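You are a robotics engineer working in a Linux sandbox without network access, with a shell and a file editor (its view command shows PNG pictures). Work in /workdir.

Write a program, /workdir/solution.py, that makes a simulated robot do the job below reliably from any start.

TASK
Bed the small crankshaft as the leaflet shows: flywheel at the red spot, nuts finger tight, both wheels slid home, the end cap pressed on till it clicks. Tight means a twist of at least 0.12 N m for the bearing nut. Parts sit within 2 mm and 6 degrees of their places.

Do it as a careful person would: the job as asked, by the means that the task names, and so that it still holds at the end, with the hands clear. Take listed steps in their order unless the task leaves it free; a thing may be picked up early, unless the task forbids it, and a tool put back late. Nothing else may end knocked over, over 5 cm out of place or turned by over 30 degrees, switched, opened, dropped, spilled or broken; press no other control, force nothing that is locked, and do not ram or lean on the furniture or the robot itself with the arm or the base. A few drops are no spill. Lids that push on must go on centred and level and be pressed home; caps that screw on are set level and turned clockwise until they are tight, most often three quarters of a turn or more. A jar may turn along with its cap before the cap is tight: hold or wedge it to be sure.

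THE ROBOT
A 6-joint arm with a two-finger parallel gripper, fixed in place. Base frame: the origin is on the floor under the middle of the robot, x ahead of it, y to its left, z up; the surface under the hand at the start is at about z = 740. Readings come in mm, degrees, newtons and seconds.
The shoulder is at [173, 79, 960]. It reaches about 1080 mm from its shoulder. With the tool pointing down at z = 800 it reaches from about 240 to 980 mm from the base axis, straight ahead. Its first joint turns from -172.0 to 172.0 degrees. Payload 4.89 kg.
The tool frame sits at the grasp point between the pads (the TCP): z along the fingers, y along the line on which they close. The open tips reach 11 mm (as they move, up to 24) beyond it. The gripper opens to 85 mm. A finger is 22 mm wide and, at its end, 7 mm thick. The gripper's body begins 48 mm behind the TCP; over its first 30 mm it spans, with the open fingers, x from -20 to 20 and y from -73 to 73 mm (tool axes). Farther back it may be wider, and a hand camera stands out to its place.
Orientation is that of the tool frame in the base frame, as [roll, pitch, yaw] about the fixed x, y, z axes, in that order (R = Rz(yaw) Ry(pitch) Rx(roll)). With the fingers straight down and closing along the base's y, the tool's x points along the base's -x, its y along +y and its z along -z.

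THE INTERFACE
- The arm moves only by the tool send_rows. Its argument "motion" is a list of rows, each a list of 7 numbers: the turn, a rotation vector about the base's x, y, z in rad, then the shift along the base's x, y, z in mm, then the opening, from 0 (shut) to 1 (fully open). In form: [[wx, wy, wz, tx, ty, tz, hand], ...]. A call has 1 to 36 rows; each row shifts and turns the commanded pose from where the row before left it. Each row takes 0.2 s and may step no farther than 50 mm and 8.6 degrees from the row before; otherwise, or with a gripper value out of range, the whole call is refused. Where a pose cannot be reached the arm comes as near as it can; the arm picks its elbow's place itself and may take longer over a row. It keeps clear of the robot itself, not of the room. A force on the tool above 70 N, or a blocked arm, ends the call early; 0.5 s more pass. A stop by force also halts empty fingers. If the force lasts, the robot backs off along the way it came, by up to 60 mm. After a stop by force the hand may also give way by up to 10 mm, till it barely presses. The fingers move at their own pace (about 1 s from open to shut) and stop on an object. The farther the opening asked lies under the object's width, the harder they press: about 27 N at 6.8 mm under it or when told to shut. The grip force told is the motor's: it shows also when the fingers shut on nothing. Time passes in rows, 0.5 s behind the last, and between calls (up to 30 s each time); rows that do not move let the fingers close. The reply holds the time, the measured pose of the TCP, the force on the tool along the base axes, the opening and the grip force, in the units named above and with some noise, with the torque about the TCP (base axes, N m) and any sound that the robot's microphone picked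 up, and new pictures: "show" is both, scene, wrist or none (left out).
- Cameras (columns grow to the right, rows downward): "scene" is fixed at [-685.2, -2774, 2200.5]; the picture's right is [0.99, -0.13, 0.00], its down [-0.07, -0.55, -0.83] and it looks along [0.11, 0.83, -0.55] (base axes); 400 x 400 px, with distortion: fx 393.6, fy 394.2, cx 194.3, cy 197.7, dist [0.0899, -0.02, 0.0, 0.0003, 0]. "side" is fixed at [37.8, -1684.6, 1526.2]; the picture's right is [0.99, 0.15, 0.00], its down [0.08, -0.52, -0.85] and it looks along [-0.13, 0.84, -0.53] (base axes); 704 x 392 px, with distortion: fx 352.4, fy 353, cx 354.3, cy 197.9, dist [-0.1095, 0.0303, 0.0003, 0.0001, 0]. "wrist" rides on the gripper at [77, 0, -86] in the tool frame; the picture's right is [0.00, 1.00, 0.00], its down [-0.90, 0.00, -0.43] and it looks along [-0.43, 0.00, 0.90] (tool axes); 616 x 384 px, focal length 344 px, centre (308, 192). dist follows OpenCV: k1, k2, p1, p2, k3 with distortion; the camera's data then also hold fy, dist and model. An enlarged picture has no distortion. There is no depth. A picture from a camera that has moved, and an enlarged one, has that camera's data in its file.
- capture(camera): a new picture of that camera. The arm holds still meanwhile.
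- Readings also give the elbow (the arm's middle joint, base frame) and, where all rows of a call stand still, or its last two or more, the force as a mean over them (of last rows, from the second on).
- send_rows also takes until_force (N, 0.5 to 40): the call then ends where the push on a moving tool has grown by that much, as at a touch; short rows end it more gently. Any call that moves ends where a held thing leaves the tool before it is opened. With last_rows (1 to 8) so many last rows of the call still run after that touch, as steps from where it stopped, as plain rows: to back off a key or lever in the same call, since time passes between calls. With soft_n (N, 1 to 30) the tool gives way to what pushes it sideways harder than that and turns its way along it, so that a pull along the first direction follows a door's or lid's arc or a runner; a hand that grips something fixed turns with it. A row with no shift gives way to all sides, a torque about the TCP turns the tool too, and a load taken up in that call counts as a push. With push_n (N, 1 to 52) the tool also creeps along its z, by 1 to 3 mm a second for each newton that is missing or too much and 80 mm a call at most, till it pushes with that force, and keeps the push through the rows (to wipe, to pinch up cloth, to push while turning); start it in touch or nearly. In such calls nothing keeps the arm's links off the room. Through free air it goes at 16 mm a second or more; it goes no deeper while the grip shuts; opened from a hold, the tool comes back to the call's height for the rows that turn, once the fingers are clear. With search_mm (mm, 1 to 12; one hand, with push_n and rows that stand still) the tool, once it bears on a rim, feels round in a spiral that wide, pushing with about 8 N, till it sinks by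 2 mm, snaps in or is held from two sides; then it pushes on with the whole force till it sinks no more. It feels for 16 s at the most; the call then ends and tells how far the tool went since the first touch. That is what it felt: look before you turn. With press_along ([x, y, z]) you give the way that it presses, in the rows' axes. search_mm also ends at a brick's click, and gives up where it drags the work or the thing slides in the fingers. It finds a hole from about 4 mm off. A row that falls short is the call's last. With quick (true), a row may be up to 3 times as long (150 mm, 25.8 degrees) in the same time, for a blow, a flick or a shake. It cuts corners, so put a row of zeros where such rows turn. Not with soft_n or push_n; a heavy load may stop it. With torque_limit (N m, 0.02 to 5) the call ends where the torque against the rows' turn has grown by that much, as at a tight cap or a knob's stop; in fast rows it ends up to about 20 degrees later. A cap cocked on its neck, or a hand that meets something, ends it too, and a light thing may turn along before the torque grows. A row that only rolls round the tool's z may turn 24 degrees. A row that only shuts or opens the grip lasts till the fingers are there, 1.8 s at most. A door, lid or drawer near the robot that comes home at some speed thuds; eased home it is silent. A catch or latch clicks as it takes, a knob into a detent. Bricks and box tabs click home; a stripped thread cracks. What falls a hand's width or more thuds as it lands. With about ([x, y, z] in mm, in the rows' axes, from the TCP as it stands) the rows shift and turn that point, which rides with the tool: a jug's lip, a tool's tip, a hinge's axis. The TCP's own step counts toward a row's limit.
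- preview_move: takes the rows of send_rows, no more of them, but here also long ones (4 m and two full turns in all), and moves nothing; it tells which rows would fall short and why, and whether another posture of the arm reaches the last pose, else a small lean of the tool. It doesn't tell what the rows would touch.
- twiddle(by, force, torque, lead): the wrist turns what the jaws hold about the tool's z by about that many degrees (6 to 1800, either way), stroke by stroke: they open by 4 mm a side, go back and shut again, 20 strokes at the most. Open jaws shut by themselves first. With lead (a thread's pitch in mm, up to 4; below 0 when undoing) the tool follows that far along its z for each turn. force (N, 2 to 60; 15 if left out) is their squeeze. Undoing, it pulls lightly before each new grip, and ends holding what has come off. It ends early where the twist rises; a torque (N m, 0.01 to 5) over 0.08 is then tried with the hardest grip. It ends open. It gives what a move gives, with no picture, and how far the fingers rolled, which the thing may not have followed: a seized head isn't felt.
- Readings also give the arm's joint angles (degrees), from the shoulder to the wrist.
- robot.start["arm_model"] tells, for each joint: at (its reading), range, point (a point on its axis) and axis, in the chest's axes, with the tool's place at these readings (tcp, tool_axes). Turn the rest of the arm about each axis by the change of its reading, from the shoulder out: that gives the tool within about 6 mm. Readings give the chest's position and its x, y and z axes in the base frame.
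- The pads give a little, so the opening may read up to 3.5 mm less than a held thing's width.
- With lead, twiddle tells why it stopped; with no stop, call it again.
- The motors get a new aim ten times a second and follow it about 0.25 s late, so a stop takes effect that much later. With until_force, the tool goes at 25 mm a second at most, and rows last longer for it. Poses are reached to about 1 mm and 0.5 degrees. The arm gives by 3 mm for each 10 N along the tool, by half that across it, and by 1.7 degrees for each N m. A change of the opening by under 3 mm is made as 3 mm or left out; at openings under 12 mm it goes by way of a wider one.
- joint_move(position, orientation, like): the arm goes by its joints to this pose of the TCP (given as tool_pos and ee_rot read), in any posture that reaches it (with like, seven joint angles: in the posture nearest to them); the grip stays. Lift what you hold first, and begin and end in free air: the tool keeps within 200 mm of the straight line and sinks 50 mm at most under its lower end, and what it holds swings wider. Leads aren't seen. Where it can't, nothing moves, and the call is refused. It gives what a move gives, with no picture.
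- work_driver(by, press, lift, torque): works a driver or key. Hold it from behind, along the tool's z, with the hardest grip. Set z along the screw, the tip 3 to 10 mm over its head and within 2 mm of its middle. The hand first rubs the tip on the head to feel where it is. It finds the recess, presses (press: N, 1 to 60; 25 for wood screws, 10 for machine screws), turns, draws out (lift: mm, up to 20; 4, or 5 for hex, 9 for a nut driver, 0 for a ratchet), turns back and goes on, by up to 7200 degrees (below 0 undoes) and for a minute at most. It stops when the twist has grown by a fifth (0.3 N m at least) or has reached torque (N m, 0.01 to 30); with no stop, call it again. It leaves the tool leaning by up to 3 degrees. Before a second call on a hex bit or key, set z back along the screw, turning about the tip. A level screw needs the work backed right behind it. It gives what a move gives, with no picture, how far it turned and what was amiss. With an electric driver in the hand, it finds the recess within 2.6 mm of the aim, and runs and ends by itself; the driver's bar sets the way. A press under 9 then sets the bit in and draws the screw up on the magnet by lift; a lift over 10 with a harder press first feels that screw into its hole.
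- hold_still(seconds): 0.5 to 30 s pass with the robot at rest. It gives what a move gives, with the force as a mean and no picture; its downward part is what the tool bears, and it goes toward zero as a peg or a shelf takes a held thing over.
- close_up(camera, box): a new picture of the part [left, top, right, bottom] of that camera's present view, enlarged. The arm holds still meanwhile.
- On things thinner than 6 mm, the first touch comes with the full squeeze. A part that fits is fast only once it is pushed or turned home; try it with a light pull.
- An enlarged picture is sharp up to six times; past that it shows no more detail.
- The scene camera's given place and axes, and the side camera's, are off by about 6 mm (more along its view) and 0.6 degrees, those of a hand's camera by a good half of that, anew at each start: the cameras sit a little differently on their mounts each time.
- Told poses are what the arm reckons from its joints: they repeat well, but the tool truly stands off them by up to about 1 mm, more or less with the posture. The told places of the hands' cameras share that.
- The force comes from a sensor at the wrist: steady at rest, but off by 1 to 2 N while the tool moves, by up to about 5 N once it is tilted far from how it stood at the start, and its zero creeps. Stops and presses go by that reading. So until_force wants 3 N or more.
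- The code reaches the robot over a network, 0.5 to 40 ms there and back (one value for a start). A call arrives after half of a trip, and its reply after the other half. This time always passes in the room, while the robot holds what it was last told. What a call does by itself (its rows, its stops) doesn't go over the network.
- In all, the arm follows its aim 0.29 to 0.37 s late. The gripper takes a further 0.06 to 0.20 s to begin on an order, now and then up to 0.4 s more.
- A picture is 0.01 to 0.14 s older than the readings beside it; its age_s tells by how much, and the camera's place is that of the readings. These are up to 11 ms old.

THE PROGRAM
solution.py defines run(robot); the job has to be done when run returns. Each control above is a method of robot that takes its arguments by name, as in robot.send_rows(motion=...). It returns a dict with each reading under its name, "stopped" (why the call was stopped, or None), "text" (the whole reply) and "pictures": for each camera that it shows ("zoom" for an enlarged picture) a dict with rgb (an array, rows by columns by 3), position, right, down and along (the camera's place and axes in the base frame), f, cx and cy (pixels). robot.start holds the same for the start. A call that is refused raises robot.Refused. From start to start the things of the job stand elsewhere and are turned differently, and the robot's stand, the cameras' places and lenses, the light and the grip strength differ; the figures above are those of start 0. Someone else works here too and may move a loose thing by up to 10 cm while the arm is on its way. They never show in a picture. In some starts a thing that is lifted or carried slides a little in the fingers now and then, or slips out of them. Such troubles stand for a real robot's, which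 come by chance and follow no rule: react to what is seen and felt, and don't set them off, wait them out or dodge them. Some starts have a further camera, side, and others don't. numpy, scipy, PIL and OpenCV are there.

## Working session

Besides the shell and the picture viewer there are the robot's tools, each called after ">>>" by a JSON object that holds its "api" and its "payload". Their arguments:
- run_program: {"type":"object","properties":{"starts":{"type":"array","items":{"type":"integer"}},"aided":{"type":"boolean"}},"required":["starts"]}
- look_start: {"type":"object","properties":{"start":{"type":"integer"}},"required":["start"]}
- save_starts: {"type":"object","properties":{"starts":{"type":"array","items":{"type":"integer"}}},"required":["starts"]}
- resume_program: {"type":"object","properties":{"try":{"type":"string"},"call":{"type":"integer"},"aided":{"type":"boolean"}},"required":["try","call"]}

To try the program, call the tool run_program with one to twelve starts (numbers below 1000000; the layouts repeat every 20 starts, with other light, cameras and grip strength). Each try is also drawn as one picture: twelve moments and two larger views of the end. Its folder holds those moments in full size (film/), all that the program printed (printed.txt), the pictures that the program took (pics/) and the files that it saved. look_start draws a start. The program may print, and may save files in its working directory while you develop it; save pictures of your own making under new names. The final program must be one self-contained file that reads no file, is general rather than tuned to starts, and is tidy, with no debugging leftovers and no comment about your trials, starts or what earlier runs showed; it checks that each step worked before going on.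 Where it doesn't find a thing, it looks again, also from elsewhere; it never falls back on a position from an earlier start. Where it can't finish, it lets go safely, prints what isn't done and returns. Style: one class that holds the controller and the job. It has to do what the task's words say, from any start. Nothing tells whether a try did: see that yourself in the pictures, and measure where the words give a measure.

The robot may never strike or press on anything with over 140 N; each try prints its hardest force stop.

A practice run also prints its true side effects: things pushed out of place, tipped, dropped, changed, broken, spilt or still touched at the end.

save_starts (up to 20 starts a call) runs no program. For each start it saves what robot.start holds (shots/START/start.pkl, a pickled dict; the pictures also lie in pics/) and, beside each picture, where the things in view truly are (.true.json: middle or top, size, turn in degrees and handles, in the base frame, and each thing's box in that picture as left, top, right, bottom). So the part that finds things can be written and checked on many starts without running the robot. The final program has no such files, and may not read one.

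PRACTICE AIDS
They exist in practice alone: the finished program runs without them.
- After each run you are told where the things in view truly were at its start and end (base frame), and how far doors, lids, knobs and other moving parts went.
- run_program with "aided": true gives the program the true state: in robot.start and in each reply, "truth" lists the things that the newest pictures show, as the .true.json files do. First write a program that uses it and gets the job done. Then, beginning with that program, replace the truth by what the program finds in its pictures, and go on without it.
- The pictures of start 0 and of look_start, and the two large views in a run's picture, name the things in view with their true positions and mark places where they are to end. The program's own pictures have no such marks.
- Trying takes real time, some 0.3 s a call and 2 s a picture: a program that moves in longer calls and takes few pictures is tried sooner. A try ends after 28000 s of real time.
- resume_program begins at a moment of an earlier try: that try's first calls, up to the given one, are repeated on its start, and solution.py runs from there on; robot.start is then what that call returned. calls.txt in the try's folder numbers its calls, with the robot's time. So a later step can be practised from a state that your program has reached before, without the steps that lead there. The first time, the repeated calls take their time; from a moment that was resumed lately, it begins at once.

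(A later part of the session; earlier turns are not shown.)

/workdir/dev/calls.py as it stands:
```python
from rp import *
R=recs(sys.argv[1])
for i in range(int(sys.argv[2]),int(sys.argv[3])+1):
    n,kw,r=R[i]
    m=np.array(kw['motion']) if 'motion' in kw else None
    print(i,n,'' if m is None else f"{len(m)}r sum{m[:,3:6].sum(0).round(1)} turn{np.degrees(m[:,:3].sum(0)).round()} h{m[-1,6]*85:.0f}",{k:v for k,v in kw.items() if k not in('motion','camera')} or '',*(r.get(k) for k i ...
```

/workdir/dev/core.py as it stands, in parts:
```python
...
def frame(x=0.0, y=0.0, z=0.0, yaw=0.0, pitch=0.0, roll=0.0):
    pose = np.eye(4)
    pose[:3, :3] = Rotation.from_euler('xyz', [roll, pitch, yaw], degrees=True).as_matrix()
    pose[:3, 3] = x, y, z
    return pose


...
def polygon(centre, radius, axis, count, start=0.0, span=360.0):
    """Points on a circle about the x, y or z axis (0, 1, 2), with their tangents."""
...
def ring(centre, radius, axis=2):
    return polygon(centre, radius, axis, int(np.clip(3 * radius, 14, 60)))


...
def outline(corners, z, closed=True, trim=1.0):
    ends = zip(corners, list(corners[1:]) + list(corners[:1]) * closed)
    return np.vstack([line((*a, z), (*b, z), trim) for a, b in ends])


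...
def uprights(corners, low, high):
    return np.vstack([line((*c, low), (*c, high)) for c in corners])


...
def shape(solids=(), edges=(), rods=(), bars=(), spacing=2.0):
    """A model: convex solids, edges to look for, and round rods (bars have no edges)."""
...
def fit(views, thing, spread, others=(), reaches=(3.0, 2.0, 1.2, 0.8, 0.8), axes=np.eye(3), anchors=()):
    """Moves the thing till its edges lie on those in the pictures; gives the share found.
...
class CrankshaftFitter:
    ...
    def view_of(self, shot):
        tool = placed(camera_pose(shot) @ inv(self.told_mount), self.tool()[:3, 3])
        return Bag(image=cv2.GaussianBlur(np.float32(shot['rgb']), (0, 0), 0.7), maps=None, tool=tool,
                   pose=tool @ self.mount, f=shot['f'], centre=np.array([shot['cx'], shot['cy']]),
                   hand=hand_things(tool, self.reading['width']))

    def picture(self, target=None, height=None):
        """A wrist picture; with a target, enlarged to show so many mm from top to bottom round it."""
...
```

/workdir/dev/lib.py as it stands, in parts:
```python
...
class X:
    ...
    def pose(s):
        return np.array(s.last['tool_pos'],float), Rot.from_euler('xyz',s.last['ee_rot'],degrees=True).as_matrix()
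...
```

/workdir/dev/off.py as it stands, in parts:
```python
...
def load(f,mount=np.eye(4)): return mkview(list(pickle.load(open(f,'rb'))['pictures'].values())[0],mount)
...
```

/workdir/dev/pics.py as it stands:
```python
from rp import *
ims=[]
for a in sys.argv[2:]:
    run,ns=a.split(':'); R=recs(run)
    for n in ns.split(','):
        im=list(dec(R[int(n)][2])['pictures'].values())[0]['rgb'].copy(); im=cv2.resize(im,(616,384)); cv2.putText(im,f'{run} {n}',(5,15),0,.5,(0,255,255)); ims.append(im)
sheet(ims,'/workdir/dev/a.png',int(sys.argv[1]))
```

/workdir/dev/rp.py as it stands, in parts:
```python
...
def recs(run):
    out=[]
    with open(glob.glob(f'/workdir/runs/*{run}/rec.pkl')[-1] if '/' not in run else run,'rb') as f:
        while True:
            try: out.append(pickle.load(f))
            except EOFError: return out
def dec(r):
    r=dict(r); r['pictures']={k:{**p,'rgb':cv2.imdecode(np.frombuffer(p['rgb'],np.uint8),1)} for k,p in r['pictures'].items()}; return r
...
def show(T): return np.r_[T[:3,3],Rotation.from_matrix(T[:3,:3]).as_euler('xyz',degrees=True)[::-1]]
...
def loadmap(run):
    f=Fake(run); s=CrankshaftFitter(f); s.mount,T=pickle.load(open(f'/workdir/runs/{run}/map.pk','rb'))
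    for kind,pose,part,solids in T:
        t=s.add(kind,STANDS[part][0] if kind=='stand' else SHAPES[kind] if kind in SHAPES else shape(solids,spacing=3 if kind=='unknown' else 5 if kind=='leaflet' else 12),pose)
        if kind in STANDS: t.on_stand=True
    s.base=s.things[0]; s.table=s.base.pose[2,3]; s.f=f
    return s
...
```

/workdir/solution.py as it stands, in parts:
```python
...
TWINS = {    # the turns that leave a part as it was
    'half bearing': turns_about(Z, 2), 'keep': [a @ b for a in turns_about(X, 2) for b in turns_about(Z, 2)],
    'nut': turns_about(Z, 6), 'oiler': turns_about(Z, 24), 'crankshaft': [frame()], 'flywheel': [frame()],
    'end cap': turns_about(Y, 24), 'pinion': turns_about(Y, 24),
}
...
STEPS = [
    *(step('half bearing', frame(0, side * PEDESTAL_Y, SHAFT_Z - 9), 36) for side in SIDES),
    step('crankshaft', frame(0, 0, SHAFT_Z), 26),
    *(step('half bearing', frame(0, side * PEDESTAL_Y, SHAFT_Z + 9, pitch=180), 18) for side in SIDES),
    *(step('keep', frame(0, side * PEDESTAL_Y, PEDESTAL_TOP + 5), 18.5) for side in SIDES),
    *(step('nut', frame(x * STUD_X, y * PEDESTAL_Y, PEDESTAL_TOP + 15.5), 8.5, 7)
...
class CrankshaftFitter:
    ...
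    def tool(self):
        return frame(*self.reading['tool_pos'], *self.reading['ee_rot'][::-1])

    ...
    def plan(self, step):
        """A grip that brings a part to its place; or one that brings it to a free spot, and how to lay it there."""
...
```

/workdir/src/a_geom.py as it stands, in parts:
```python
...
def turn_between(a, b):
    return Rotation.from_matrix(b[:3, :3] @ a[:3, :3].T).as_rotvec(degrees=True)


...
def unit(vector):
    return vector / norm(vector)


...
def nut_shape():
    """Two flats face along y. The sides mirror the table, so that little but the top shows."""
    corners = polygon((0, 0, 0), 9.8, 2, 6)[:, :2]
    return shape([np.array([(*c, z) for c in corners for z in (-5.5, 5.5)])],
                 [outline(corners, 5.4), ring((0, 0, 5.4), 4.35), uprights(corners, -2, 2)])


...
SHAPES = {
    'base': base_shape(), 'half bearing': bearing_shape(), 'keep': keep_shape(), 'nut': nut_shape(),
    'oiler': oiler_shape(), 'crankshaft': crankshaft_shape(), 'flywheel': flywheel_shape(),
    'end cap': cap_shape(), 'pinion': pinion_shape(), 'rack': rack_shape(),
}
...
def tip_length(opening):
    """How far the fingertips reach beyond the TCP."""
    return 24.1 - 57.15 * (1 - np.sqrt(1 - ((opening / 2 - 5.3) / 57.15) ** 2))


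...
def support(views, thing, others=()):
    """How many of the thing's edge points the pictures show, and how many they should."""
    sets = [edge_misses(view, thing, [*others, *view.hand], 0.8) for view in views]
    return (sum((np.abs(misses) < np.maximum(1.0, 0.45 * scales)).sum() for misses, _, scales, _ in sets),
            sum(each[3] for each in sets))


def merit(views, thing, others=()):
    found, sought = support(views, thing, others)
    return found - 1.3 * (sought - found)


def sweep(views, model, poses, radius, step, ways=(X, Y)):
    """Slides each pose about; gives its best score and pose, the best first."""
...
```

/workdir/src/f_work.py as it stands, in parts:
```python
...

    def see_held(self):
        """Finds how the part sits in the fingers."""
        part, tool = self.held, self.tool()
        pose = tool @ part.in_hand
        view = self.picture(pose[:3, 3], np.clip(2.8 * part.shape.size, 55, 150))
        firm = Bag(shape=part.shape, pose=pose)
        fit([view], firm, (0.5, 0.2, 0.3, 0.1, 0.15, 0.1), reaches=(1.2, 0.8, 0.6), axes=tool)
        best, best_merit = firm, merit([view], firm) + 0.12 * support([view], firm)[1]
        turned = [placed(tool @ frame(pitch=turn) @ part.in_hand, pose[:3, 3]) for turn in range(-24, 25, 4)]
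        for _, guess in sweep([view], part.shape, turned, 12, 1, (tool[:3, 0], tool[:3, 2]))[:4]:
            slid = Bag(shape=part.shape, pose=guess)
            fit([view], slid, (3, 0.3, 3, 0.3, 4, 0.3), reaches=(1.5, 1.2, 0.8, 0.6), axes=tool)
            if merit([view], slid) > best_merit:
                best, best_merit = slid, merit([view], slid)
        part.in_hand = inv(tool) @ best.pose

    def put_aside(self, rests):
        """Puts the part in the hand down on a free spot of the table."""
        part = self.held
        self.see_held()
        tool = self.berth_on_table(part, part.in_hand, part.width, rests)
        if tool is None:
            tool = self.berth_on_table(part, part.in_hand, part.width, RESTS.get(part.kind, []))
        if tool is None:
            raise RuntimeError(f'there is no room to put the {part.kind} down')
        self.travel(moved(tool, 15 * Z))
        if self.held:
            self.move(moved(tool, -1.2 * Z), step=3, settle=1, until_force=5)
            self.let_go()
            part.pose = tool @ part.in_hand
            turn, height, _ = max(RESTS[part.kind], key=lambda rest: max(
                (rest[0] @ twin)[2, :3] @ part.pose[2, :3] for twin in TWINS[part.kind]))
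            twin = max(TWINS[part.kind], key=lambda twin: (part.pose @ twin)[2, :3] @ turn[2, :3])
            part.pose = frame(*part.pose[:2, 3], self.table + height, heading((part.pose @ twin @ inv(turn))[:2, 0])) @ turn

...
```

```bash
cd /workdir && python - <<'E'
import glob,re,numpy as np,collections
D=collections.defaultdict(list)
for f in sorted(glob.glob('runs/02[01]_*/log.txt')):
    kind=None; pr=''; n=collections.Counter(); off=None
    for l in open(f):
        m=re.match(r'\[(\d+)\] == plan ([a-z ]+?) (\(|None)',l)
        if m: kind=m.group(2)
        if '] press ' in l: pr='P'
        m=re.match(r'\[(\d+)\] slide_on (\w+) off \[(.*?)\] F \[(.*?)\] (.*)',l)
        if m:
            a=np.array(m.group(3).split(),float)
            off=f"{a[1 if kind in('flywheel','end cap','pinion') else 2]:.1f}{pr}{'s' if 'stopped' in m.group(5) else ''}{'' if m.group(2)=='True' else 'X'}"; pr=''
            if m.group(2)!='True': D[kind].append(off)
        m=re.match(r"\[(\d+)\] inspect (None|\('short (\S+))",l)
        if m:
            n[kind]+=1
            D[kind+('U' if kind=='half bearing' and n[kind]>2 else '')].append(f"{off}>{m.group(3)}")
for k,v in D.items(): print(k,' '.join(v))
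E
```

```text
half bearing -0.6>-0.4 0.0>-0.3 -0.5>-0.5 -0.2>0.2 -0.2>-0.1 -0.1>-0.4 0.0>-0.2 -0.1>-0.3 -0.1>0.2 0.1>0.4 -0.5>0.0 -0.1>0.4 -0.3>0.1 -0.4>-0.3 -0.2>0.3 -0.1>0.5 -0.5>-0.3 0.1>-0.1 -0.2>0.3 -0.6>0.4 -0.3>-0.3 -0.9>0.0 -0.1>-0.2 -0.2>-0.5
crankshaft -0.2>0.4 -0.0>0.4 0.2>-0.4 -0.0>-0.1 0.1>0.5 0.0>-0.1 -0.3>0.0 -0.1>0.0 0.5>0.4 0.1>-0.3 0.2>-0.3 -0.0>-0.2
half bearingU -0.0>0.3 -0.5>0.9 -0.2>0.5 -0.6>0.9 -0.5>-0.3 -0.3>0.1 -0.4>0.6 -0.0>0.6 -0.7>0.2 0.4>-0.2 -0.5>-0.1 -0.7>-0.0 -0.5>-0.1 -0.6>-0.5 -0.3>0.6 -0.3>0.3 -0.3>-0.4 -0.2>-0.1 -0.3>-0.4 0.2>0.2 -0.2>-0.6 -0.2>0.4 -0.3>-0.6 -0.7>-0.7
keep 6.8s>7.1 -0.7>0.1 7.0s>0.1 3.4s>0.0 6.9s>0.6 6.0s>6.4 -0.9>0.4 5.8Ps>-1.0 6.7s>7.8 -0.2>0.5 6.6s>0.5 6.6s>-0.6 6.0s>7.4 0.3>-0.8 6.5s>-0.0 -3.8Ps>-0.4 5.9s>-0.6 -0.4>-1.3 5.9s>6.9 7.3s>6.0 -0.4>0.0 5.6s>-0.9 -0.3>0.4 6.9s>6.8
nut 0.7>0.2 0.5s>-0.8 -1.0>0.1 -0.1s>-1.0 0.8s>0.4 0.4s>-0.6 0.3s>0.5 0.7s>0.3 0.7s>0.2 0.6>0.1 0.9s>0.7 0.7s>0.6 0.8>0.5 0.7>0.5 0.9>0.7 0.1s>0.2 0.3>0.5 -0.2s>0.8 0.7s>0.4 0.4>0.2 0.9>0.4 0.1s>-0.9 1.0s>0.5 0.8s>0.3 0.9>0.1 0.3s>-0.6 0.4>-0.8 0.0s>-0.9 2.3s>0.2 0.7>-1.0 1.5>0.2 0.6>-1.2 0.5s>0.2 1.0>0.2 0.9s>0.6 2.1s>0.4 0.6>-0.9 1.3s>-1.1 0.4>0.1 0.6s>0.4 0.7s>0.4 1.8>0.4 1.5s>0.5 0.6s>-1.0 0.8s>0.2 0.1s>0.3 0.9>0.4
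oiler -1.4Ps>0.4 -0.2>0.2 4.5PX -0.4>-0.4 -0.5>-0.5 -0.8>0.3 -0.9>-0.1 -1.5Ps>-0.5 -0.5>-0.4 -3.2Ps>0.1 0.0>0.4 -0.5Ps>-0.3 0.5>-0.8 -0.1>0.5 -0.8>0.3 -0.4>0.6 -0.8Ps>0.6 -0.5>0.0 1.3>-0.3 -0.7>-0.5 -0.6>-0.8 -0.3Ps>-0.5
flywheel 2.1>-1.9 1.4>-2.0 0.2>-2.1 -0.1>-2.0 -0.0>-2.2 -0.0>-1.8 1.8>-2.2 1.0>-1.9 -0.4>-2.0
end cap 1.1>-1.9 1.4>-1.6 1.3>-1.5 1.1>-1.4 1.2>-1.8 1.1>-1.4 1.4>-1.7 1.2>-1.9 1.1>-1.9
pinion 4.4>4.2 -0.3>-0.5 14.0s>14.4 2.5>2.4 2.5>2.4 2.2>1.1 -0.0>-0.9 -0.4>0.7 3.5>3.1
```

```bash
cd /workdir && cat > dev/e1.py <<'E'
import pickle, numpy as np
def run(robot):
    B=pickle.load(open('/workdir/runs/021_start64/map.pk','rb'))[1][0][1]; Bi=np.linalg.inv(B)
    def sh(tag,r): print(tag,(Bi@np.r_[r['tool_pos'],1])[:3].round(1),np.round(r['ee_rot'],1),(Bi[:3,:3]@r['ft_force']).round(1),r['wrist_torque'],r['width'],r.get('heard'),r['stopped'],round(r['clock'],1))
    sh('start',robot.start)
    way=-B[:3,1]
    for i in range(12):
        r=robot.send_rows(motion=[[0,0,0,*(2*way),0]]+[[0]*7]*2); sh(i,r)
        if -np.array(r['ft_force'])@way>25: break
    r=robot.send_rows(motion=[[0,0,0,*(-2*way),0]]+[[0]*7]*2); sh('back',r)
    r=robot.send_rows(motion=[[0]*6+[.35]]); sh('open',r)
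    r=robot.send_rows(motion=[[0,0,0,0,0,30,.35]]*4,show='wrist')
E
cp solution.py dev/keep_solution.py; cp dev/e1.py solution.py
```

```text
(no output)
```

>>> {"api": "resume_program", "payload": {"try": "021_start64", "call": 455}}

```text
start 64: the program ran to its end; ended at 1310 s after 15 calls; force stops 0; side effects: none; picture: runs/022_start64/film.png
truly, at the start (base frame, mm): 
truly, at the end (base frame, mm): small crankshaft middle [608.0, -94.0, 805.0], turned 180.0 degrees; half bearing middle [610.0, -140.0, 806.0], turned -90.0 degrees; half bearing middle [610.0, -140.0, 824.0], turned -90.0 degrees; bearing keep middle [610.0, -140.0, 838.0], turned 180.0 degrees; wick oiler middle [610.0, -40.0, 848.0], turned 156.0 degrees; half bearing middle [610.0, -40.0, 806.0], turned 90.0 degrees; half bearing middle [610.0, -40.0, 824.0], turned -90.0 degrees; bearing keep middle [610.0, -40.0, 838.0], turned 0.0 degrees; wick oiler middle [610.0, -140.0, 848.0], turned 96.0 degrees; flywheel middle [610.0, -170.0, 814.0], turned 51.0 degrees; road pinion middle [610.0, -11.0, 814.0], turned 180.0 degrees; bearing nut middle [583.0, -140.0, 848.0], turned 56.0 degrees; bearing nut middle [637.0, -40.0, 848.0], turned 176.0 degrees; bearing nut middle [583.0, -40.0, 848.0], turned 168.0 degrees; bearing nut middle [637.0, -140.0, 848.0], turned 47.0 degrees; end cap middle [610.0, -194.0, 814.0], turned 1.0 degrees
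start [  0.5 112.4  93. ] [-179.7    0.3   90.1] [-0.5  1.2 -3.6] [0.09, 0.01, 0.02] 19.7 None stopped in row 13: the force on the tool changed by as much as was asked; the commanded pose now lies on the row's line, as far along as the tool got 1290.4
0 [  0.4 112.4  93. ] [-180.     0.3   90.1] [-0.6  5.9 -4.1] [0.24, 0.04, 0.01] 19.7 None None 1291.6
1 [  0.5 112.3  93. ] [-1.80e+02  1.00e-01  9.01e+01] [-2.3 11.3 -3.3] [0.27, 0.01, -0.02] 19.7 None None 1292.9
2 [  0.4 111.5  93.2] [ 1.80e+02 -1.00e-01  9.01e+01] [-2.1 14.7 -3.2] [0.26, 0.06, -0.02] 19.7 None None 1294.1
3 [  0.2 109.9  93.1] [ 1.80e+02 -1.00e-01  9.01e+01] [-2.1 14.5 -3.2] [0.29, 0.06, -0.03] 19.7 None None 1295.4
4 [  0.3 103.1  92.9] [-179.9    0.5   90. ] [-2.6  1.2 -3.1] [0.14, 0.04, -0.04] 19.7 None None 1296.7
5 [  0.3 100.8  93.2] [-179.9    0.7   90.1] [-0.7  0.8 -3.7] [0.03, 0.02, 0.01] 19.7 None None 1298.0
6 [ 0.5 98.5 93.1] [-179.9    0.7   90.1] [-0.6  0.9 -4.3] [0.05, 0.04, 0.01] 19.7 None None 1299.2
7 [ 0.2 96.6 92.9] [-179.9    0.7   90.1] [-0.8  0.2 -3.8] [0.1, -0.03, 0.01] 19.7 None None 1300.5
8 [ 0.3 94.5 93.2] [-179.9    0.7   90.1] [-0.7  0.2 -4.1] [0.08, -0.02, 0.03] 19.7 None None 1301.7
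9 [ 0.4 92.7 93.1] [-179.9    0.7   90.1] [-0.5  0.3 -4. ] [0.08, -0.03, 0.03] 19.7 None None 1303.0
10 [ 0.4 91.3 92.9] [-179.9    0.6   90.1] [-0.5  3.  -3.9] [0.08, 0.0, 0.04] 19.7 None None 1304.2
11 [ 0.2 91.2 93.1] [-179.9    0.4   90.1] [-0.4  8.4 -3.4] [0.13, -0.03, 0.02] 19.7 None None 1305.5
back [ 0.2 91.3 93.1] [-179.9    0.6   90.1] [-0.4  3.  -4. ] [0.09, -0.04, 0.03] 19.7 None None 1306.8
open [ 0.4 91.3 92.9] [-179.9    0.7   90.1] [-0.2 -0.4 -1. ] [0.03, -0.04, 0.03] 29.7 None None 1308.2
```

```bash
cd /workdir/dev && python calls.py 021_start64 441 455 | cut -c1-260; python pics.py 3 021_start64:444,452,453 
```

```text
441 close_up  {'box': [133, 16, 471, 227]}
442 send_rows 1r sum[0. 0. 0.] turn[0. 0. 0.] h32  [646.3, -169.5, 916.2] [-0.7, -0.6, -1.2] 32.7 0.0
443 send_rows 19r sum[ 94.4 421.1 -60. ] turn[  -4.  -15. -118.] h32  [741.6, 252.3, 857.2] [-0.1, -0.6, -1.0] 32.7 0.0
444 close_up  {'box': [215, 160, 395, 272]}
445 send_rows 1r sum[ -0.    0.2 -23. ] turn[-0. -0. -1.] h32  [741.6, 252.1, 834.3] [-0.3, -0.1, -0.9] 32.7 0.0
446 send_rows 9r sum[  0.   -0.1 -32. ] turn[0. 0. 0.] h32 {'until_force': 8} [741.9, 252.1, 801.9] [0.3, -0.8, -0.4] 32.7 0.0
447 send_rows 1r sum[0. 0. 0.] turn[0. 0. 0.] h0  [740.5, 252.1, 801.2] [-3.2, -1.0, -0.6] 19.7 27.3
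448 send_rows 4r sum[-0.2 36.  -0.1] turn[-0. -0.  0.] h0  [740.9, 288.0, 801.7] [-0.3, -0.3, -0.8] 19.7 26.3
449 send_rows 2r sum[ 0.  0. 60.] turn[-0. -0.  0.] h0  [740.9, 288.3, 862.1] [0.0, -0.7, -1.9] 19.7 26.5
450 send_rows 7r sum[-129.5 -229.6    0. ] turn[ 0.  0. -0.] h0  [611.2, 58.0, 861.8] [-0.2, -0.4, -1.6] 19.7 26.9
451 send_rows 3r sum[  0.    0.  -28.3] turn[0. 0. 0.] h0  [611.3, 58.3, 833.5] [0.1, -0.8, -1.9] 19.7 26.6
452 close_up  {'box': [185, 212, 431, 365]}
453 close_up  {'box': [44, 56, 569, 384]}
454 send_rows 4r sum[ -0.4 -12.3  -0.3] turn[-0. -0. -0.] h0  [611.0, 46.3, 832.9] [0.2, -0.3, -1.5] 19.7 26.9
455 send_rows 16r sum[  0.  -34.5  -0. ] turn[ 0. -0. -0.] h0 {'until_force': 10} [611.0, 22.5, 832.6] [-0.5, 1.2, -3.6] 19.7 27.1 stopped in row 13: the force on the tool changed by as much as was asked; the commanded pose now lies on the row's line, as far a
```

View /workdir/dev/a.png

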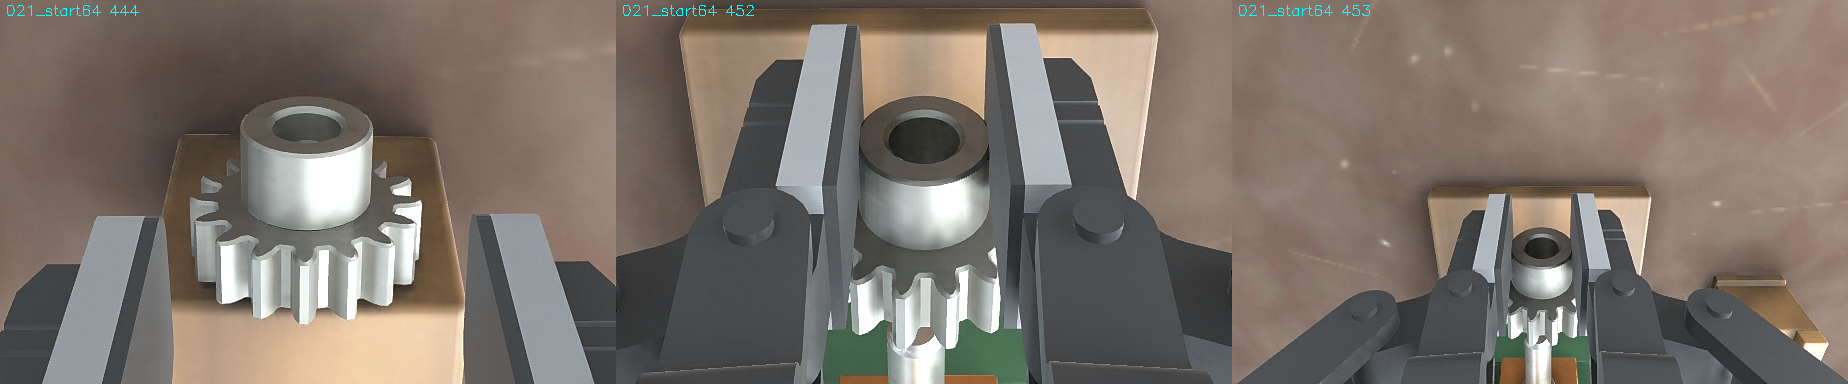

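```bash
cd /workdir/dev && python - <<'E'
from rp import *
s=loadmap('021_start64'); B=inv(s.base.pose); print(show(s.base.pose))
for t in s.things:
    if t.kind=='stand': print(show(B@t.pose))
R=s.f.R
for i in (443,446,448,451): s.reading=R[i][2]; print(i,show(B@s.tool()))
E
grep -h -A4 "plan pinion" ../runs/021_*/log.txt | cut -c1-150 | grep -v "^--" | head -40; grep -n "pinion'" ../runs/021_start64/solution.py
```

```text
[610.4  -89.92 739.63   0.     0.     0.  ]
[120.49  -0.25  43.71   0.02  -0.    -0.  ]
[   5.13 -224.87   61.77    0.07   -0.     -0.  ]
[ 135.17 -213.12   44.14   -0.19   -0.     -0.  ]
[129.9  324.13  44.12   0.88  -0.    -0.  ]
443 [ 131.21  342.22  117.57   91.1     0.5  -179.9 ]
446 [ 131.51  342.02   62.27   90.6     0.5  -179.9 ]
448 [ 130.52  377.92   62.07   90.1     0.5  -179.9 ]
451 [   0.91  148.22   93.87   90.1     0.5  -179.9 ]
[462] == plan pinion ([130.2, 324.2, 44.0, 0.9, -0.0, -0.0], 'cost 0.8', 'in_hand', [-13.0, 0.0, 16.9, 90.0, 0.0, -180.0], 32) 
[465] still_there True [-0.5, 0.1, 0.2, -0.5, 0.0, -0.1]
[469] take None  snap [130.2, 377.0, 60.5]
[473] see_held [ 0.2  0.1 -1.1] [0.  3.6 0. ] w 19.6
[474] base_in_view [-0.2, 0.7, -0.1, -0.0]
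[480] == plan pinion ([129.5, 324.1, 44.1, 0.5, -0.0, -0.0], 'cost 0.8', 'in_hand', [-13.0, 0.0, 16.9, 90.0, 0.0, -180.0], 32) 
[483] still_there True [0.0, -0.1, 0.1, -0.2, 0.0, -0.1]
[487] take None  snap [129.7, 375.5, 60.2]
[491] see_held [-0.5  0.  -0.2] [0. 0. 0.] w 20.0
[492] base_in_view [-0.5, 0.2, -0.0, 0.0]
[441] == plan pinion ([129.9, 324.1, 44.1, 0.9, -0.0, -0.0], 'cost 0.8', 'in_hand', [-13.0, 0.0, 16.9, 90.0, 0.0, -180.0], 32) 
[444] still_there True [-0.1, 0.1, 0.0, -0.5, 0.0, -0.1]
[448] take None  snap [130.5, 377.9, 62.1]
[452] see_held [-0.5  0.1 -0.3] [0.  0.1 0. ] w 19.7
[453] base_in_view [-0.4, 0.2, 0.1, -0.0]
[415] == plan pinion ([129.7, 324.1, 44.0, 1.0, -0.0, -0.0], 'cost 0.8', 'in_hand', [-13.0, 0.0, 16.9, 90.0, 0.0, -180.0], 32) 
[418] still_there True [0.1, -0.1, 0.2, -0.8, -0.0, -0.1]
[422] take None  snap [131.0, 377.5, 61.3]
[426] see_held [-0.8  0.1 -0.4] [0.  0.1 0. ] w 19.5
[427] base_in_view [-0.1, 0.0, 0.1, -0.0]
[437] == plan pinion ([129.9, 324.3, 44.5, 0.2, -0.0, 0.0], 'cost 0.8', 'in_hand', [-13.0, -0.0, 16.9, 90.0, 0.0, -180.0], 32) 
[440] still_there True [0.3, -0.1, 0.1, 0.1, 0.0, -0.1]
[444] take None  snap [128.6, 377.9, 61.6]
[448] see_held [-0.3  0.  -0.3] [-0.  0.  0.] w 19.5
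[449] base_in_view [-0.1, 0.4, -0.1, 0.0]
[422] == plan pinion ([129.4, 323.9, 44.1, 0.7, -0.0, -0.0], 'cost 0.8', 'in_hand', [-13.0, 0.0, 16.9, 90.0, 0.0, -180.0], 32) 
[425] still_there True [-0.3, -0.5, 0.2, -0.6, 0.0, -0.1]
[429] take None  snap [128.1, 376.1, 61.8]
[433] see_held [ 0.8  0.1 -1.6] [-0.   3.3 -0. ] w 19.5
[434] base_in_view [-0.8, 0.1, 0.0, 0.1]
[430] == plan pinion ([129.9, 324.3, 44.1, 1.1, -0.0, 0.0], 'cost 0.9', 'in_hand', [-13.0, 0.0, 16.9, 90.0, 0.0, -180.0], 32) 
[433] still_there True [-0.4, -0.2, 0.1, -0.7, 0.0, -0.1]
[437] take None  snap [130.5, 375.4, 60.3]
[441] see_held [ 0.5 -0.  -1.9] [0. 3. 0.] w 19.5
[442] base_in_view [-0.4, 0.6, 0.0, 0.0]
[484] == plan pinion ([129.4, 324.5, 44.1, 0.9, -0.0, 0.0], 'cost 0.8', 'in_hand', [-13.0, -0.0, 16.9, 90.0, 0.0, -180.0], 32) 
[487] still_there True [-0.6, 0.2, 0.0, -0.5, 0.0, -0.1]
[491] take None  snap [127.3, 375.6, 60.9]
[495] see_held [-0.8  0.1  0.1] [0.  3.8 0. ] w 19.5
[496] base_in_view [-0.3, 0.4, 0.1, -0.0]
307:    'end cap': cap_shape(), 'pinion': pinion_shape(), 'rack': rack_shape(),
313:    'pinion': (stand_shape((-37, -13), (-13, 5), -44, 12), 44.0),
322:    'pinion': [(frame(), 17.5, 360), (frame(roll=90), 12, 0), (frame(roll=-90), 12, 0)],
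333:    'end cap': turns_about(Y, 24), 'pinion': turns_about(Y, 24),
344:    'pinion': [(X, 20, 13 * Y, 7, 0)],
346:WAYS_ON = {'flywheel': Y, 'end cap': Y, 'pinion': -Y}    # all else goes on downwards
365:    step('pinion', frame(0, 80, SHAFT_Z), 30),
```

```bash
cd /workdir/dev && python - <<'E'
from rp import *
s=loadmap('021_start64'); B=inv(s.base.pose)
st=[t for t in s.things if t.kind=='stand'][-1]
for t in s.things:
    if t.kind in TWINS: t.fitted=t.kind!='pinion'
p=[t for t in s.things if t.kind=='pinion'][0]; p.pose=st.pose.copy()
g,r=s.plan(STEPS[-1]); print(g.in_hand, show(B@p.pose@inv(g.in_hand)))
R=s.f.R
print(R[443][1]['motion'][-1], R[442][2]['tool_pos'])
E
grep -n "^\[44[0-9]\]" ../runs/021_start64/log.txt; sed -n 440,450p ../runs/021_start64/calls.txt | cut -c1-200; diff <(cat ../src/[a-z]_*.py) <(head -n $(cat ../src/[a-z]_*.py | wc -l) ../runs/021_start64/solution.py)
```

```text
[[  0.     1.    -0.   -13.  ]
 [  1.     0.     0.     0.  ]
 [ -0.    -0.    -1.    16.91]
 [  0.     0.     0.     1.  ]] [129.7  337.12  61.02  90.88   0.   180.  ]
[0.0, 0.0, 0.0, 0.0, 0.0, 0.0, 0.3764705882352941] [646.3, -169.5, 916.2]
161:[441] base_in_view [-0.3, 0.1, 0.5, 0.0]
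162:[441] inspect ('short -1.5 share 0.95', [-0.2, -101.3, 75.4, 0.1, -0.0, 0.1])
163:[441] == plan pinion ([129.9, 324.1, 44.1, 0.9, -0.0, -0.0], 'cost 0.8', 'in_hand', [-13.0, 0.0, 16.9, 90.0, 0.0, -180.0], 32) 
164:[444] still_there True [-0.1, 0.1, 0.0, -0.5, 0.0, -0.1]
165:[448] take None  snap [130.5, 377.9, 62.1]
440 1268.9 s send_rows
441 1268.9 s close_up
442 1270.6 s send_rows
443 1275.1 s send_rows
444 1275.1 s close_up
445 1276.0 s send_rows
446 1278.5 s send_rows
447 1279.7 s send_rows
448 1281.2 s send_rows
449 1282.4 s send_rows
450 1284.4 s send_rows
```

```bash
cd /workdir/dev && grep -h "] press " ../runs/021_*/log.txt | cut -c1-12 | head -3; python - <<'E'
from rp import *
for run in sorted(glob.glob('/workdir/runs/021_*')):
    R=recs(os.path.basename(run))
    for i,(n,kw,r) in enumerate(R):
        if kw.get('search_mm'):
            print(run[-7:],i,R[i-1][2]['tool_pos'],'->',r['tool_pos'],r['ft_force'],r['width'],'| next',R[i+1][2]['tool_pos'],R[i+1][2]['ft_force'],'|',r['stopped'][:230] if r['stopped'] else None)
R=recs('021_start64')
for i in (69,132,213,253,355,395,398,423,448): print(i,R[i][2].get('mean force',R[i][2].get('ft_force')))
E
python calls.py 021_start64 396 412 | cut -c1-170;  python calls.py 021_start64 429 438 | cut -c1-170
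```

```text
[388] press 
[378] press 
[232] press 
start62 388 [599.5, 261.8, 881.6] -> [601.0, 261.4, 872.7] [1.3, -0.3, 1.5] 15.2 | next [600.9, 261.4, 872.6] [0.9, -0.7, 0.1] | stopped in row 5: it sank and bears again, or is held from two sides; the commanded pose is now the measured one
start63 378 [670.8, 190.9, 878.1] -> [674.2, 191.8, 874.6] [-0.5, 1.6, 8.2] 14.8 | next [670.4, 191.7, 892.0] [1.0, 1.2, -0.5] | None
start65 232 [659.0, -40.6, 875.3] -> [659.6, -40.1, 863.9] [0.7, -0.2, 0.8] 22.1 | next [659.6, -40.1, 863.9] [0.1, -0.2, 0.8] | stopped in row 5: it sank and bears again, or is held from two sides; the commanded pose is now the measured one
start65 340 [659.3, -140.2, 878.9] -> [660.0, -138.5, 869.7] [-0.4, -0.8, 0.9] 15.1 | next [660.0, -138.5, 869.7] [-0.1, -0.4, 0.0] | stopped in row 5: it sank and bears again, or is held from two sides; the commanded pose is now the measured one
start66 362 [557.7, -189.6, 879.0] -> [560.1, -190.3, 868.9] [-0.8, -0.7, 1.2] 14.7 | next [560.1, -190.3, 868.9] [-0.6, -0.7, 0.6] | stopped in row 5: it sank and bears again, or is held from two sides; the commanded pose is now the measured one
start68 331 [609.7, -189.9, 878.2] -> [609.5, -189.7, 868.8] [-1.3, 0.3, 0.9] 15.3 | next [609.5, -189.7, 868.8] [-1.7, -0.1, 0.0] | stopped in row 5: it sank and bears again, or is held from two sides; the commanded pose is now the measured one
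start72 225 [466.9, -452.8, 879.0] -> [468.9, -455.5, 860.1] [0.3, 0.9, -1.0] 22.1 | next [468.9, -455.6, 860.0] [0.7, 0.8, -0.7] | stopped in row 5: it sank and bears again, or is held from two sides; the commanded pose is now the measured one
start72 428 [473.5, -459.0, 879.6] -> [474.2, -460.2, 870.7] [0.9, -0.3, 0.3] 15.4 | next [474.2, -460.2, 870.7] [0.4, 0.6, 0.1] | stopped in row 5: it sank and bears again, or is held from two sides; the commanded pose is now the measured one
start78 351 [560.6, -140.4, 878.7] -> [562.2, -141.1, 869.9] [1.1, 0.1, -0.2] 15.1 | next [562.2, -141.0, 869.9] [1.0, 0.2, -0.3] | stopped in row 5: it sank and bears again, or is held from two sides; the commanded pose is now the measured one
69 [0.2, -0.2, -1.5]
132 [0.1, -0.5, -4.1]
213 [0.4, -0.9, -2.1]
253 [0.0, -0.7, -1.0]
355 [-0.3, -0.6, -1.4]
395 [-0.1, -0.4, -1.3]
398 [0.01, -0.66, -4.72]
423 [0.6, -0.1, -0.4]
448 [-0.3, -0.3, -0.8]
396 send_rows 3r sum[  0.   0. 100.] turn[-0. -0.  0.] h0  [614.5, -350.0, 954.6] [-0.1, -0.6, -5.2] 15.7 26.5
397 send_rows 4r sum[ -5.7 128.4   0. ] turn[-0. -0.  0.] h0  [608.6, -221.3, 954.1] [-0.1, -0.7, -4.7] 15.7 26.6
398 send_rows 5r sum[  0.    0.  -87.7] turn[0. 0. 0.] h0  [608.7, -221.9, 866.2] [-0.3, -0.7, -4.2] 15.7 26.7
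399 close_up  {'box': [60, 54, 555, 362]}
400 close_up  {'box': [89, 45, 616, 374]}
401 send_rows 4r sum[-0.2 13.3 -0.3] turn[0. 0. 0.] h0  [608.5, -208.0, 866.1] [0.1, -0.7, -4.5] 15.7 26.8
402 send_rows 3r sum[ 0.6 -0.6  1.3] turn[0. 0. 0.] h0  [609.5, -209.3, 867.0] [0.1, -0.6, -4.5] 15.7 26.5
403 send_rows 3r sum[-0.4  0.7  0.4] turn[0. 0. 0.] h0  [608.6, -208.3, 867.8] [0.0, -0.5, -4.5] 15.7 26.7
404 send_rows 15r sum[-0.  30.5  0. ] turn[ 0.  0. -0.] h0 {'until_force': 10} [609.3, -179.4, 867.7] [-0.4, -3.9, -6.0] 15.7 25.9
405 send_rows 1r sum[0. 0. 0.] turn[0. 0. 0.] h24  [609.1, -178.5, 867.9] [-0.3, -0.8, -0.9] 24.3 0.0
406 send_rows 4r sum[ 0.2 -0.2 45. ] turn[-0. -0. -0.] h24  [608.5, -178.4, 913.2] [0.0, -0.2, -1.2] 24.3 0.1
407 send_rows 1r sum[0. 0. 0.] turn[0. 0. 0.] h16  [608.5, -178.4, 913.3] [0.0, -0.5, -1.3] 16.5 0.1
408 send_rows 1r sum[0.  0.  0.1] turn[-0. -0. -0.] h16  [608.5, -178.4, 913.2] [0.3, -0.5, -1.2] 16.5 0.1
409 send_rows 14r sum[  1.1 -35.7   0. ] turn[ 15. -12.  89.] h16  [610.3, -213.8, 913.0] [1.2, -0.4, -0.5] 16.5 0.0
410 send_rows 5r sum[  0.   0. -80.] turn[0. 0. 0.] h16  [610.3, -213.4, 832.7] [1.3, -0.8, 0.1] 16.5 0.1
411 send_rows 11r sum[-0. 22.  0.] turn[0. 0. 0.] h16 {'until_force': 8} [610.4, -197.0, 833.6] [0.6, -1.8, -0.4] 16.5 0.0 stopped in row 10: the force on the tool change
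412 send_rows 1r sum[  0. -15.  -0.] turn[ 0. -0.  0.] h16  [610.7, -211.5, 833.7] [1.2, -0.8, -0.3] 16.5 0.1
429 send_rows 4r sum[-0.3 11.9  0.1] turn[-0.  0. -0.] h0  [610.7, -212.2, 832.9] [0.8, -0.4, -1.3] 21.6 26.9
430 send_rows 3r sum[-0.6 -0.5 -1. ] turn[0. 0. 0.] h0  [609.5, -212.8, 831.3] [0.3, -0.8, -1.2] 21.6 26.0
431 send_rows 3r sum[0.6 0.1 0.6] turn[0. 0. 0.] h0  [610.4, -212.9, 832.2] [0.4, -0.6, -1.2] 21.6 26.6
432 send_rows 9r sum[-0.  15.5  0. ] turn[0. 0. 0.] h0 {'until_force': 10} [610.1, -197.4, 831.3] [0.0, -1.7, -3.9] 21.6 27.3
433 send_rows 3r sum[-0.  2.  0.] turn[0. 0. 0.] h0  [610.1, -196.9, 831.3] [0.2, -5.8, -4.3] 21.6 26.6
434 send_rows 3r sum[-0.  2.  0.] turn[0. 0. 0.] h0  [610.2, -196.8, 831.4] [0.0, -11.6, -5.2] 21.6 27.0
435 send_rows 3r sum[-0.  2.  0.] turn[0. 0. 0.] h0  [610.1, -195.7, 831.3] [0.0, -14.8, -5.4] 21.9 26.7 snap
436 send_rows 1r sum[0. 0. 0.] turn[0. 0. 0.] h30  [610.1, -195.8, 831.2] [0.8, -0.8, -0.4] 30.0 0.0
437 send_rows 3r sum[ 0.1 -5.4 44.7] turn[ 0.  0. -0.] h30  [610.0, -196.6, 876.9] [0.9, -0.5, -0.9] 30.0 0.0
438 send_rows 2r sum[ 0.  0. 40.] turn[ 0.  0. -0.] h30  [610.3, -196.4, 916.5] [0.5, -0.4, -0.8] 30.0 0.0
```

```bash
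cd /workdir/dev && cat > held.py <<'E'
from rp import *
import re
def held_cases(pattern='021_*'):
    out=[]
    for d in sorted(glob.glob('/workdir/runs/'+pattern)):
        run=os.path.basename(d); s=loadmap(run); R=s.f.R; cur=None
        for l in open(d+'/log.txt'):
            m=re.match(r"\[(\d+)\] == plan ([a-z ]+?) \(.*'in_hand', \[(.*?)\]",l)
            if m: cur=(m.group(2),frame(*np.array(m.group(3).split(','),float)))
            m=re.match(r'\[(\d+)\] see_held',l)
            if m and cur:
                n=int(m.group(1)); s.reading=R[n-1][2]
                v=s.view_of(dec(R[n][2])['pictures']['zoom']); out.append((run,n,*cur,v)); cur=None
    return out
E
cat > t20.py <<'E'
from held import *
C=[c for c in held_cases() if c[2]=='nut' and abs(c[3][0,3])<0.1][:30]
for rc,rr,zt in ((9.8,4.35,5.4),(9.4,4.35,5.4),(9.2,4.35,5.5),(9.2,4.7,5.5),(9.0,4.7,5.5),(9.2,5.0,5.5),(9.4,4.7,5.5)):
    corners=polygon((0,0,0),9.8,2,6)[:,:2]; top=polygon((0,0,0),rc,2,6)[:,:2]
    sh=shape([np.array([(*c,z) for c in corners for z in(-5.5,5.5)])],[outline(top,zt),ring((0,0,zt),rr),uprights(corners,-2,2)])
    res=[]
    for run,n,kind,ih,v in C:
        t=Bag(shape=sh,pose=v.tool@ih); share=fit([v],t,(4,.3,4,.1,.1,.1),reaches=(1.5,1.2,.8,.6,.6),axes=v.tool)
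        res.append(np.r_[(inv(v.tool)@t.pose-ih)[:3,3],share])
    print(rc,rr,np.median(res,0),np.std(res,0))
E
python t20.py
```

```text
9.8 4.35 [ 0.49  0.07 -1.07  0.9 ] [0.48 0.06 0.41 0.03]
9.4 4.35 [ 0.06  0.05 -0.91  0.83] [1.81 0.11 2.24 0.04]
9.2 4.35 [ 0.06  0.07 -1.    0.88] [0.97 0.06 0.98 0.06]
9.2 4.7 [ 0.17  0.06 -1.21  1.  ] [0.59 0.06 0.46 0.01]
9.0 4.7 [ 1.34  0.09 -2.85  1.  ] [0.57 0.07 0.45 0.01]
9.2 5.0 [-0.53  0.05 -0.27  1.  ] [0.53 0.06 0.36 0.01]
9.4 4.7 [-0.99  0.06  0.34  0.98] [0.58 0.06 0.54 0.03]
```

```bash
cd /workdir && python - <<'E'
import re
p='src/a_geom.py'; s=open(p).read()
s=s.replace("""                 [outline(corners, 5.4), ring((0, 0, 5.4), 4.35), uprights(corners, -2, 2)])""","""                 [outline(0.94 * corners, 5.5), ring((0, 0, 5.5), 4.8), uprights(corners, -2, 2)])""")
open(p,'w').write(s)
p='src/f_work.py'; s=open(p).read()
a=s.index("    def see_held"); b=s.index("    def put_aside")
s=s[:a]+'''    def see_held(self):
        """Finds how far the part has slid down in the fingers, or swung round between them."""
        part, tool = self.held, self.tool()
        pose, pivot = tool @ part.in_hand, frame(z=tip_length(part.width) - 5)
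        view = self.picture(pose[:3, 3], np.clip(2.8 * part.shape.size, 55, 150))
        aside = unit(np.cross(tool[:3, 1], Z))
        axes = np.c_[aside, tool[:3, 1], np.cross(aside, tool[:3, 1])]
        swings = (0,) if part.kind == 'nut' else range(-24, 25, 3)
        guesses = [tool @ pivot @ frame(pitch=swing) @ inv(pivot) @ part.in_hand for swing in swings]
        found = sweep([view], part.shape, guesses, 10, 0.5, (axes[:, 2], 0 * X))[:3]
        found += sweep([view], part.shape, [pose], 10, 0.5, (axes[:, 2], 0 * X))
        options = []
        for guess in [pose] + [guess for _, guess in found]:
            seen = Bag(shape=part.shape, pose=guess)
            fit([view], seen, (0.3, 0.2, 1, 0.1, 0.4, 0.1), reaches=(1.5, 1.2, 0.8, 0.6), axes=axes)
            doubt = min(0.2, 0.04 * norm(turn_between(pose, seen.pose))) + 0.01 * norm((seen.pose - pose)[:3, 3])
            options.append((merit([view], seen) - doubt * support([view], seen)[1], seen.pose))
        part.in_hand = inv(tool) @ max(options, key=lambda option: option[0])[1]

'''+s[b:]
open(p,'w').write(s)
E
cd dev; cat > t21.py <<'E'
from held import *
import collections
C=held_cases(); s=loadmap('021_start64'); D=collections.defaultdict(list); t0=time.time()
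for run,n,kind,ih,v in C:
    s.held=Bag(kind=kind,shape=SHAPES[kind],in_hand=ih,width=v.hand and {'nut':17,'oiler':15,'keep':22,'half bearing':28,'crankshaft':28,'flywheel':16,'end cap':22,'pinion':20}[kind])
    s.tool=lambda: v.tool; s.picture=lambda *a: v
    s.see_held(); d=(s.held.in_hand-ih)[:3,3]; r=turn_between(ih,s.held.in_hand)
    D[kind].append(np.r_[d,r])
    if np.abs(d).max()>1.5 or np.abs(r).max()>1.5:
        f,so=support([v],Bag(shape=SHAPES[kind],pose=v.tool@s.held.in_hand)); print(run,n,kind,d.round(1),r.round(1),round(f/so,2))
for k,v in D.items(): print(k,len(v),np.median(v,0))
print((time.time()-t0)/len(C))
E
python t21.py
```

```text
021_start62 74 half bearing [0.  0.1 1.9] [ 0.  -0.4 -0. ] 0.9
021_start62 95 half bearing [-0.7  0.1  2.7] [-0.  -0.4  0. ] 0.96
021_start62 382 oiler [-0.2  0.1  1.9] [ 0.  -0.1 -0. ] 0.91
021_start62 473 pinion [-0.3 -0.3 -6.2] [ 0.  -0.1 -0. ] 0.64
021_start63 75 half bearing [ 0.3  0.  -0.6] [-0.  -1.8  0. ] 0.9
021_start63 419 oiler [-0.6  0.2 -1.9] [-0.  -3.1 -0. ] 0.88
021_start63 491 pinion [-0.1 -0.2 -4.9] [-0.  -2.8  0. ] 0.83
021_start64 73 half bearing [-0.9 -0.  -2. ] [ 0.  -0.2  0. ] 0.89
021_start64 95 half bearing [-1.2 -0.2  2.8] [ 0.  -0.3 -0.1] 0.86
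021_start64 302 nut [-0.2  0.  -1.6] [ 0.   0.1 -0. ] 1.0
021_start64 452 pinion [-0.1  0.  -6.7] [0.  0.1 0. ] 0.61
021_start65 75 half bearing [-0.8  0.  -1.7] [ 0.  -0.4 -0. ] 0.89
021_start65 111 half bearing [-0.3  0.  -1.1] [-0.  -2.1  0. ] 0.96
021_start65 226 keep [-0.7 -0.  -1.7] [ 0. -0.  0.] 0.87
021_start65 426 pinion [-0.2  0.  -7.1] [-0.   0.1  0. ] 0.56
021_start66 92 half bearing [-0.7  0.4 -2.1] [-0.  0. -0.] 0.83
021_start66 109 half bearing [-0.5  0.1 -0.7] [ 0.  -2.3 -0. ] 0.96
021_start66 291 nut [-0.3  0.1 -1.6] [ 0.   0.1 -0. ] 0.95
021_start66 377 oiler [-0.2 -0.1  3.7] [ 0.  -0.2  0. ] 0.88
021_start66 397 flywheel [ 1.3 -0.  -0.4] [0. 3. 0.] 0.98
021_start66 448 pinion [-0.1 -0.2 -5.3] [-0.   0.2 -0. ] 0.67
021_start68 100 half bearing [ 0.1  0.2 -2. ] [-0.  -0.8  0. ] 0.87
021_start68 122 crankshaft [-0.3  0.2 -3.3] [ 0.  -0.1 -0.1] 0.94
021_start68 245 nut [-0.2  0.1 -1.5] [ 0.   0.1 -0. ] 0.98
021_start68 267 nut [-0.2  0.2 -2. ] [0.  0.1 0. ] 0.98
021_start68 433 pinion [-0.4 -0.1 -4.1] [ 0.  -0.2 -0. ] 0.78
021_start70 89 half bearing [ 0.4 -0.  -0.4] [-0.   2.4  0. ] 0.93
021_start70 110 half bearing [-0.7 -0.   2.7] [-0.  -0.4  0. ] 0.91
021_start70 299 nut [-0.2 -0.  -1.6] [ 0.  0. -0.] 1.0
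021_start70 370 oiler [-0.8  0.  -2.7] [-0.  -0.2  0. ] 0.84
021_start70 441 pinion [-0.5 -0.1 -4.4] [ 0.  -0.3 -0. ] 0.73
021_start72 101 half bearing [-0.6 -0.  -3.3] [-0.  -0.2  0. ] 0.75
021_start72 219 keep [-0.6  0.1  0.3] [ 0.  -1.7  0. ] 0.85
021_start72 306 nut [-0.3  0.1 -2.4] [-0.   0.1  0. ] 1.0
021_start72 495 pinion [-0.4 -0.1 -3.1] [ 0.  -0.2 -0. ] 0.67
021_start74 73 half bearing [0.3 0.1 1.7] [-0.  -0.8  0. ] 0.89
021_start74 95 half bearing [-0.3  0.1 -2.6] [-0.  -0.9  0.1] 0.9
021_start74 117 crankshaft [-0.4  0.2 -2.1] [0.  0.1 0.1] 0.94
021_start74 208 keep [-0.3  0.  -1.6] [ 0.  -0.2  0. ] 0.87
021_start74 268 nut [-0.3  0.1 -2.6] [ 0.   0.1 -0. ] 1.0
021_start74 351 nut [-0.3  0.1 -3.1] [ 0.  0. -0.] 0.93
021_start74 384 nut [ 0.1  0.1 -3.6] [ 0.  -0.1  0. ] 0.93
021_start74 426 oiler [-0.5  0.2  1.7] [0.  0.1 0. ] 0.98
021_start75 94 half bearing [-0.2  0.2 -1.5] [-0.  -2.2  0. ] 0.94
021_start75 116 crankshaft [-0.1  0.1 -1.5] [-0.  0. -0.] 0.98
021_start75 210 keep [0.3 0.  0.8] [-0.  -2.9  0. ] 0.91
021_start75 231 nut [ 0.   0.1 -1.9] [ 0. -0. -0.] 0.98
021_start75 253 nut [-0.3  0.1 -2.1] [ 0.   0.1 -0. ] 1.0
021_start75 360 flywheel [ 0.5 -0.   1.7] [-0. -0. -0.] 0.96
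021_start75 413 pinion [-0.2  0.1 -7.2] [0.  0.2 0. ] 0.53
021_start78 192 keep [-0.2  0.1 -1.5] [ 0.  -0.1  0. ] 0.91
021_start78 413 oiler [1.4 0.  0.3] [ 0. 24.  0.] 0.66
021_start78 462 oiler [-0.4 -0.   0.7] [ 0.  3. -0.] 0.85
021_start79 114 crankshaft [-0.3  0.1 -1.9] [-0. -0.  0.] 0.93
021_start79 284 nut [-0.3  0.  -2.1] [ 0.   0.1 -0. ] 0.98
021_start79 306 nut [-0.3  0.  -1.6] [ 0.   0.2 -0. ] 1.0
021_start79 337 nut [-0.3  0.1 -2.2] [ 0.   0.1 -0. ] 1.0
021_start79 359 nut [-0.3  0.1 -1.9] [ 0.   0.2 -0. ] 1.0
half bearing 58 [-0.29  0.05 -0.57 -0.   -0.53  0.01]
crankshaft 12 [-0.09  0.14 -0.67 -0.   -0.04  0.02]
keep 24 [ 0.    0.01 -0.65  0.   -0.49  0.02]
nut 59 [-0.09  0.07 -0.93  0.    0.01  0.  ]
oiler 28 [-0.24  0.06 -0.1   0.   -0.01  0.  ]
flywheel 9 [-0.48 -0.01  0.03  0.    0.    0.03]
end cap 9 [-0.03  0.05  0.47  0.   -0.52  0.  ]
pinion 9 [-0.17 -0.12 -5.29  0.   -0.07 -0.  ]
0.09547466956652127
```

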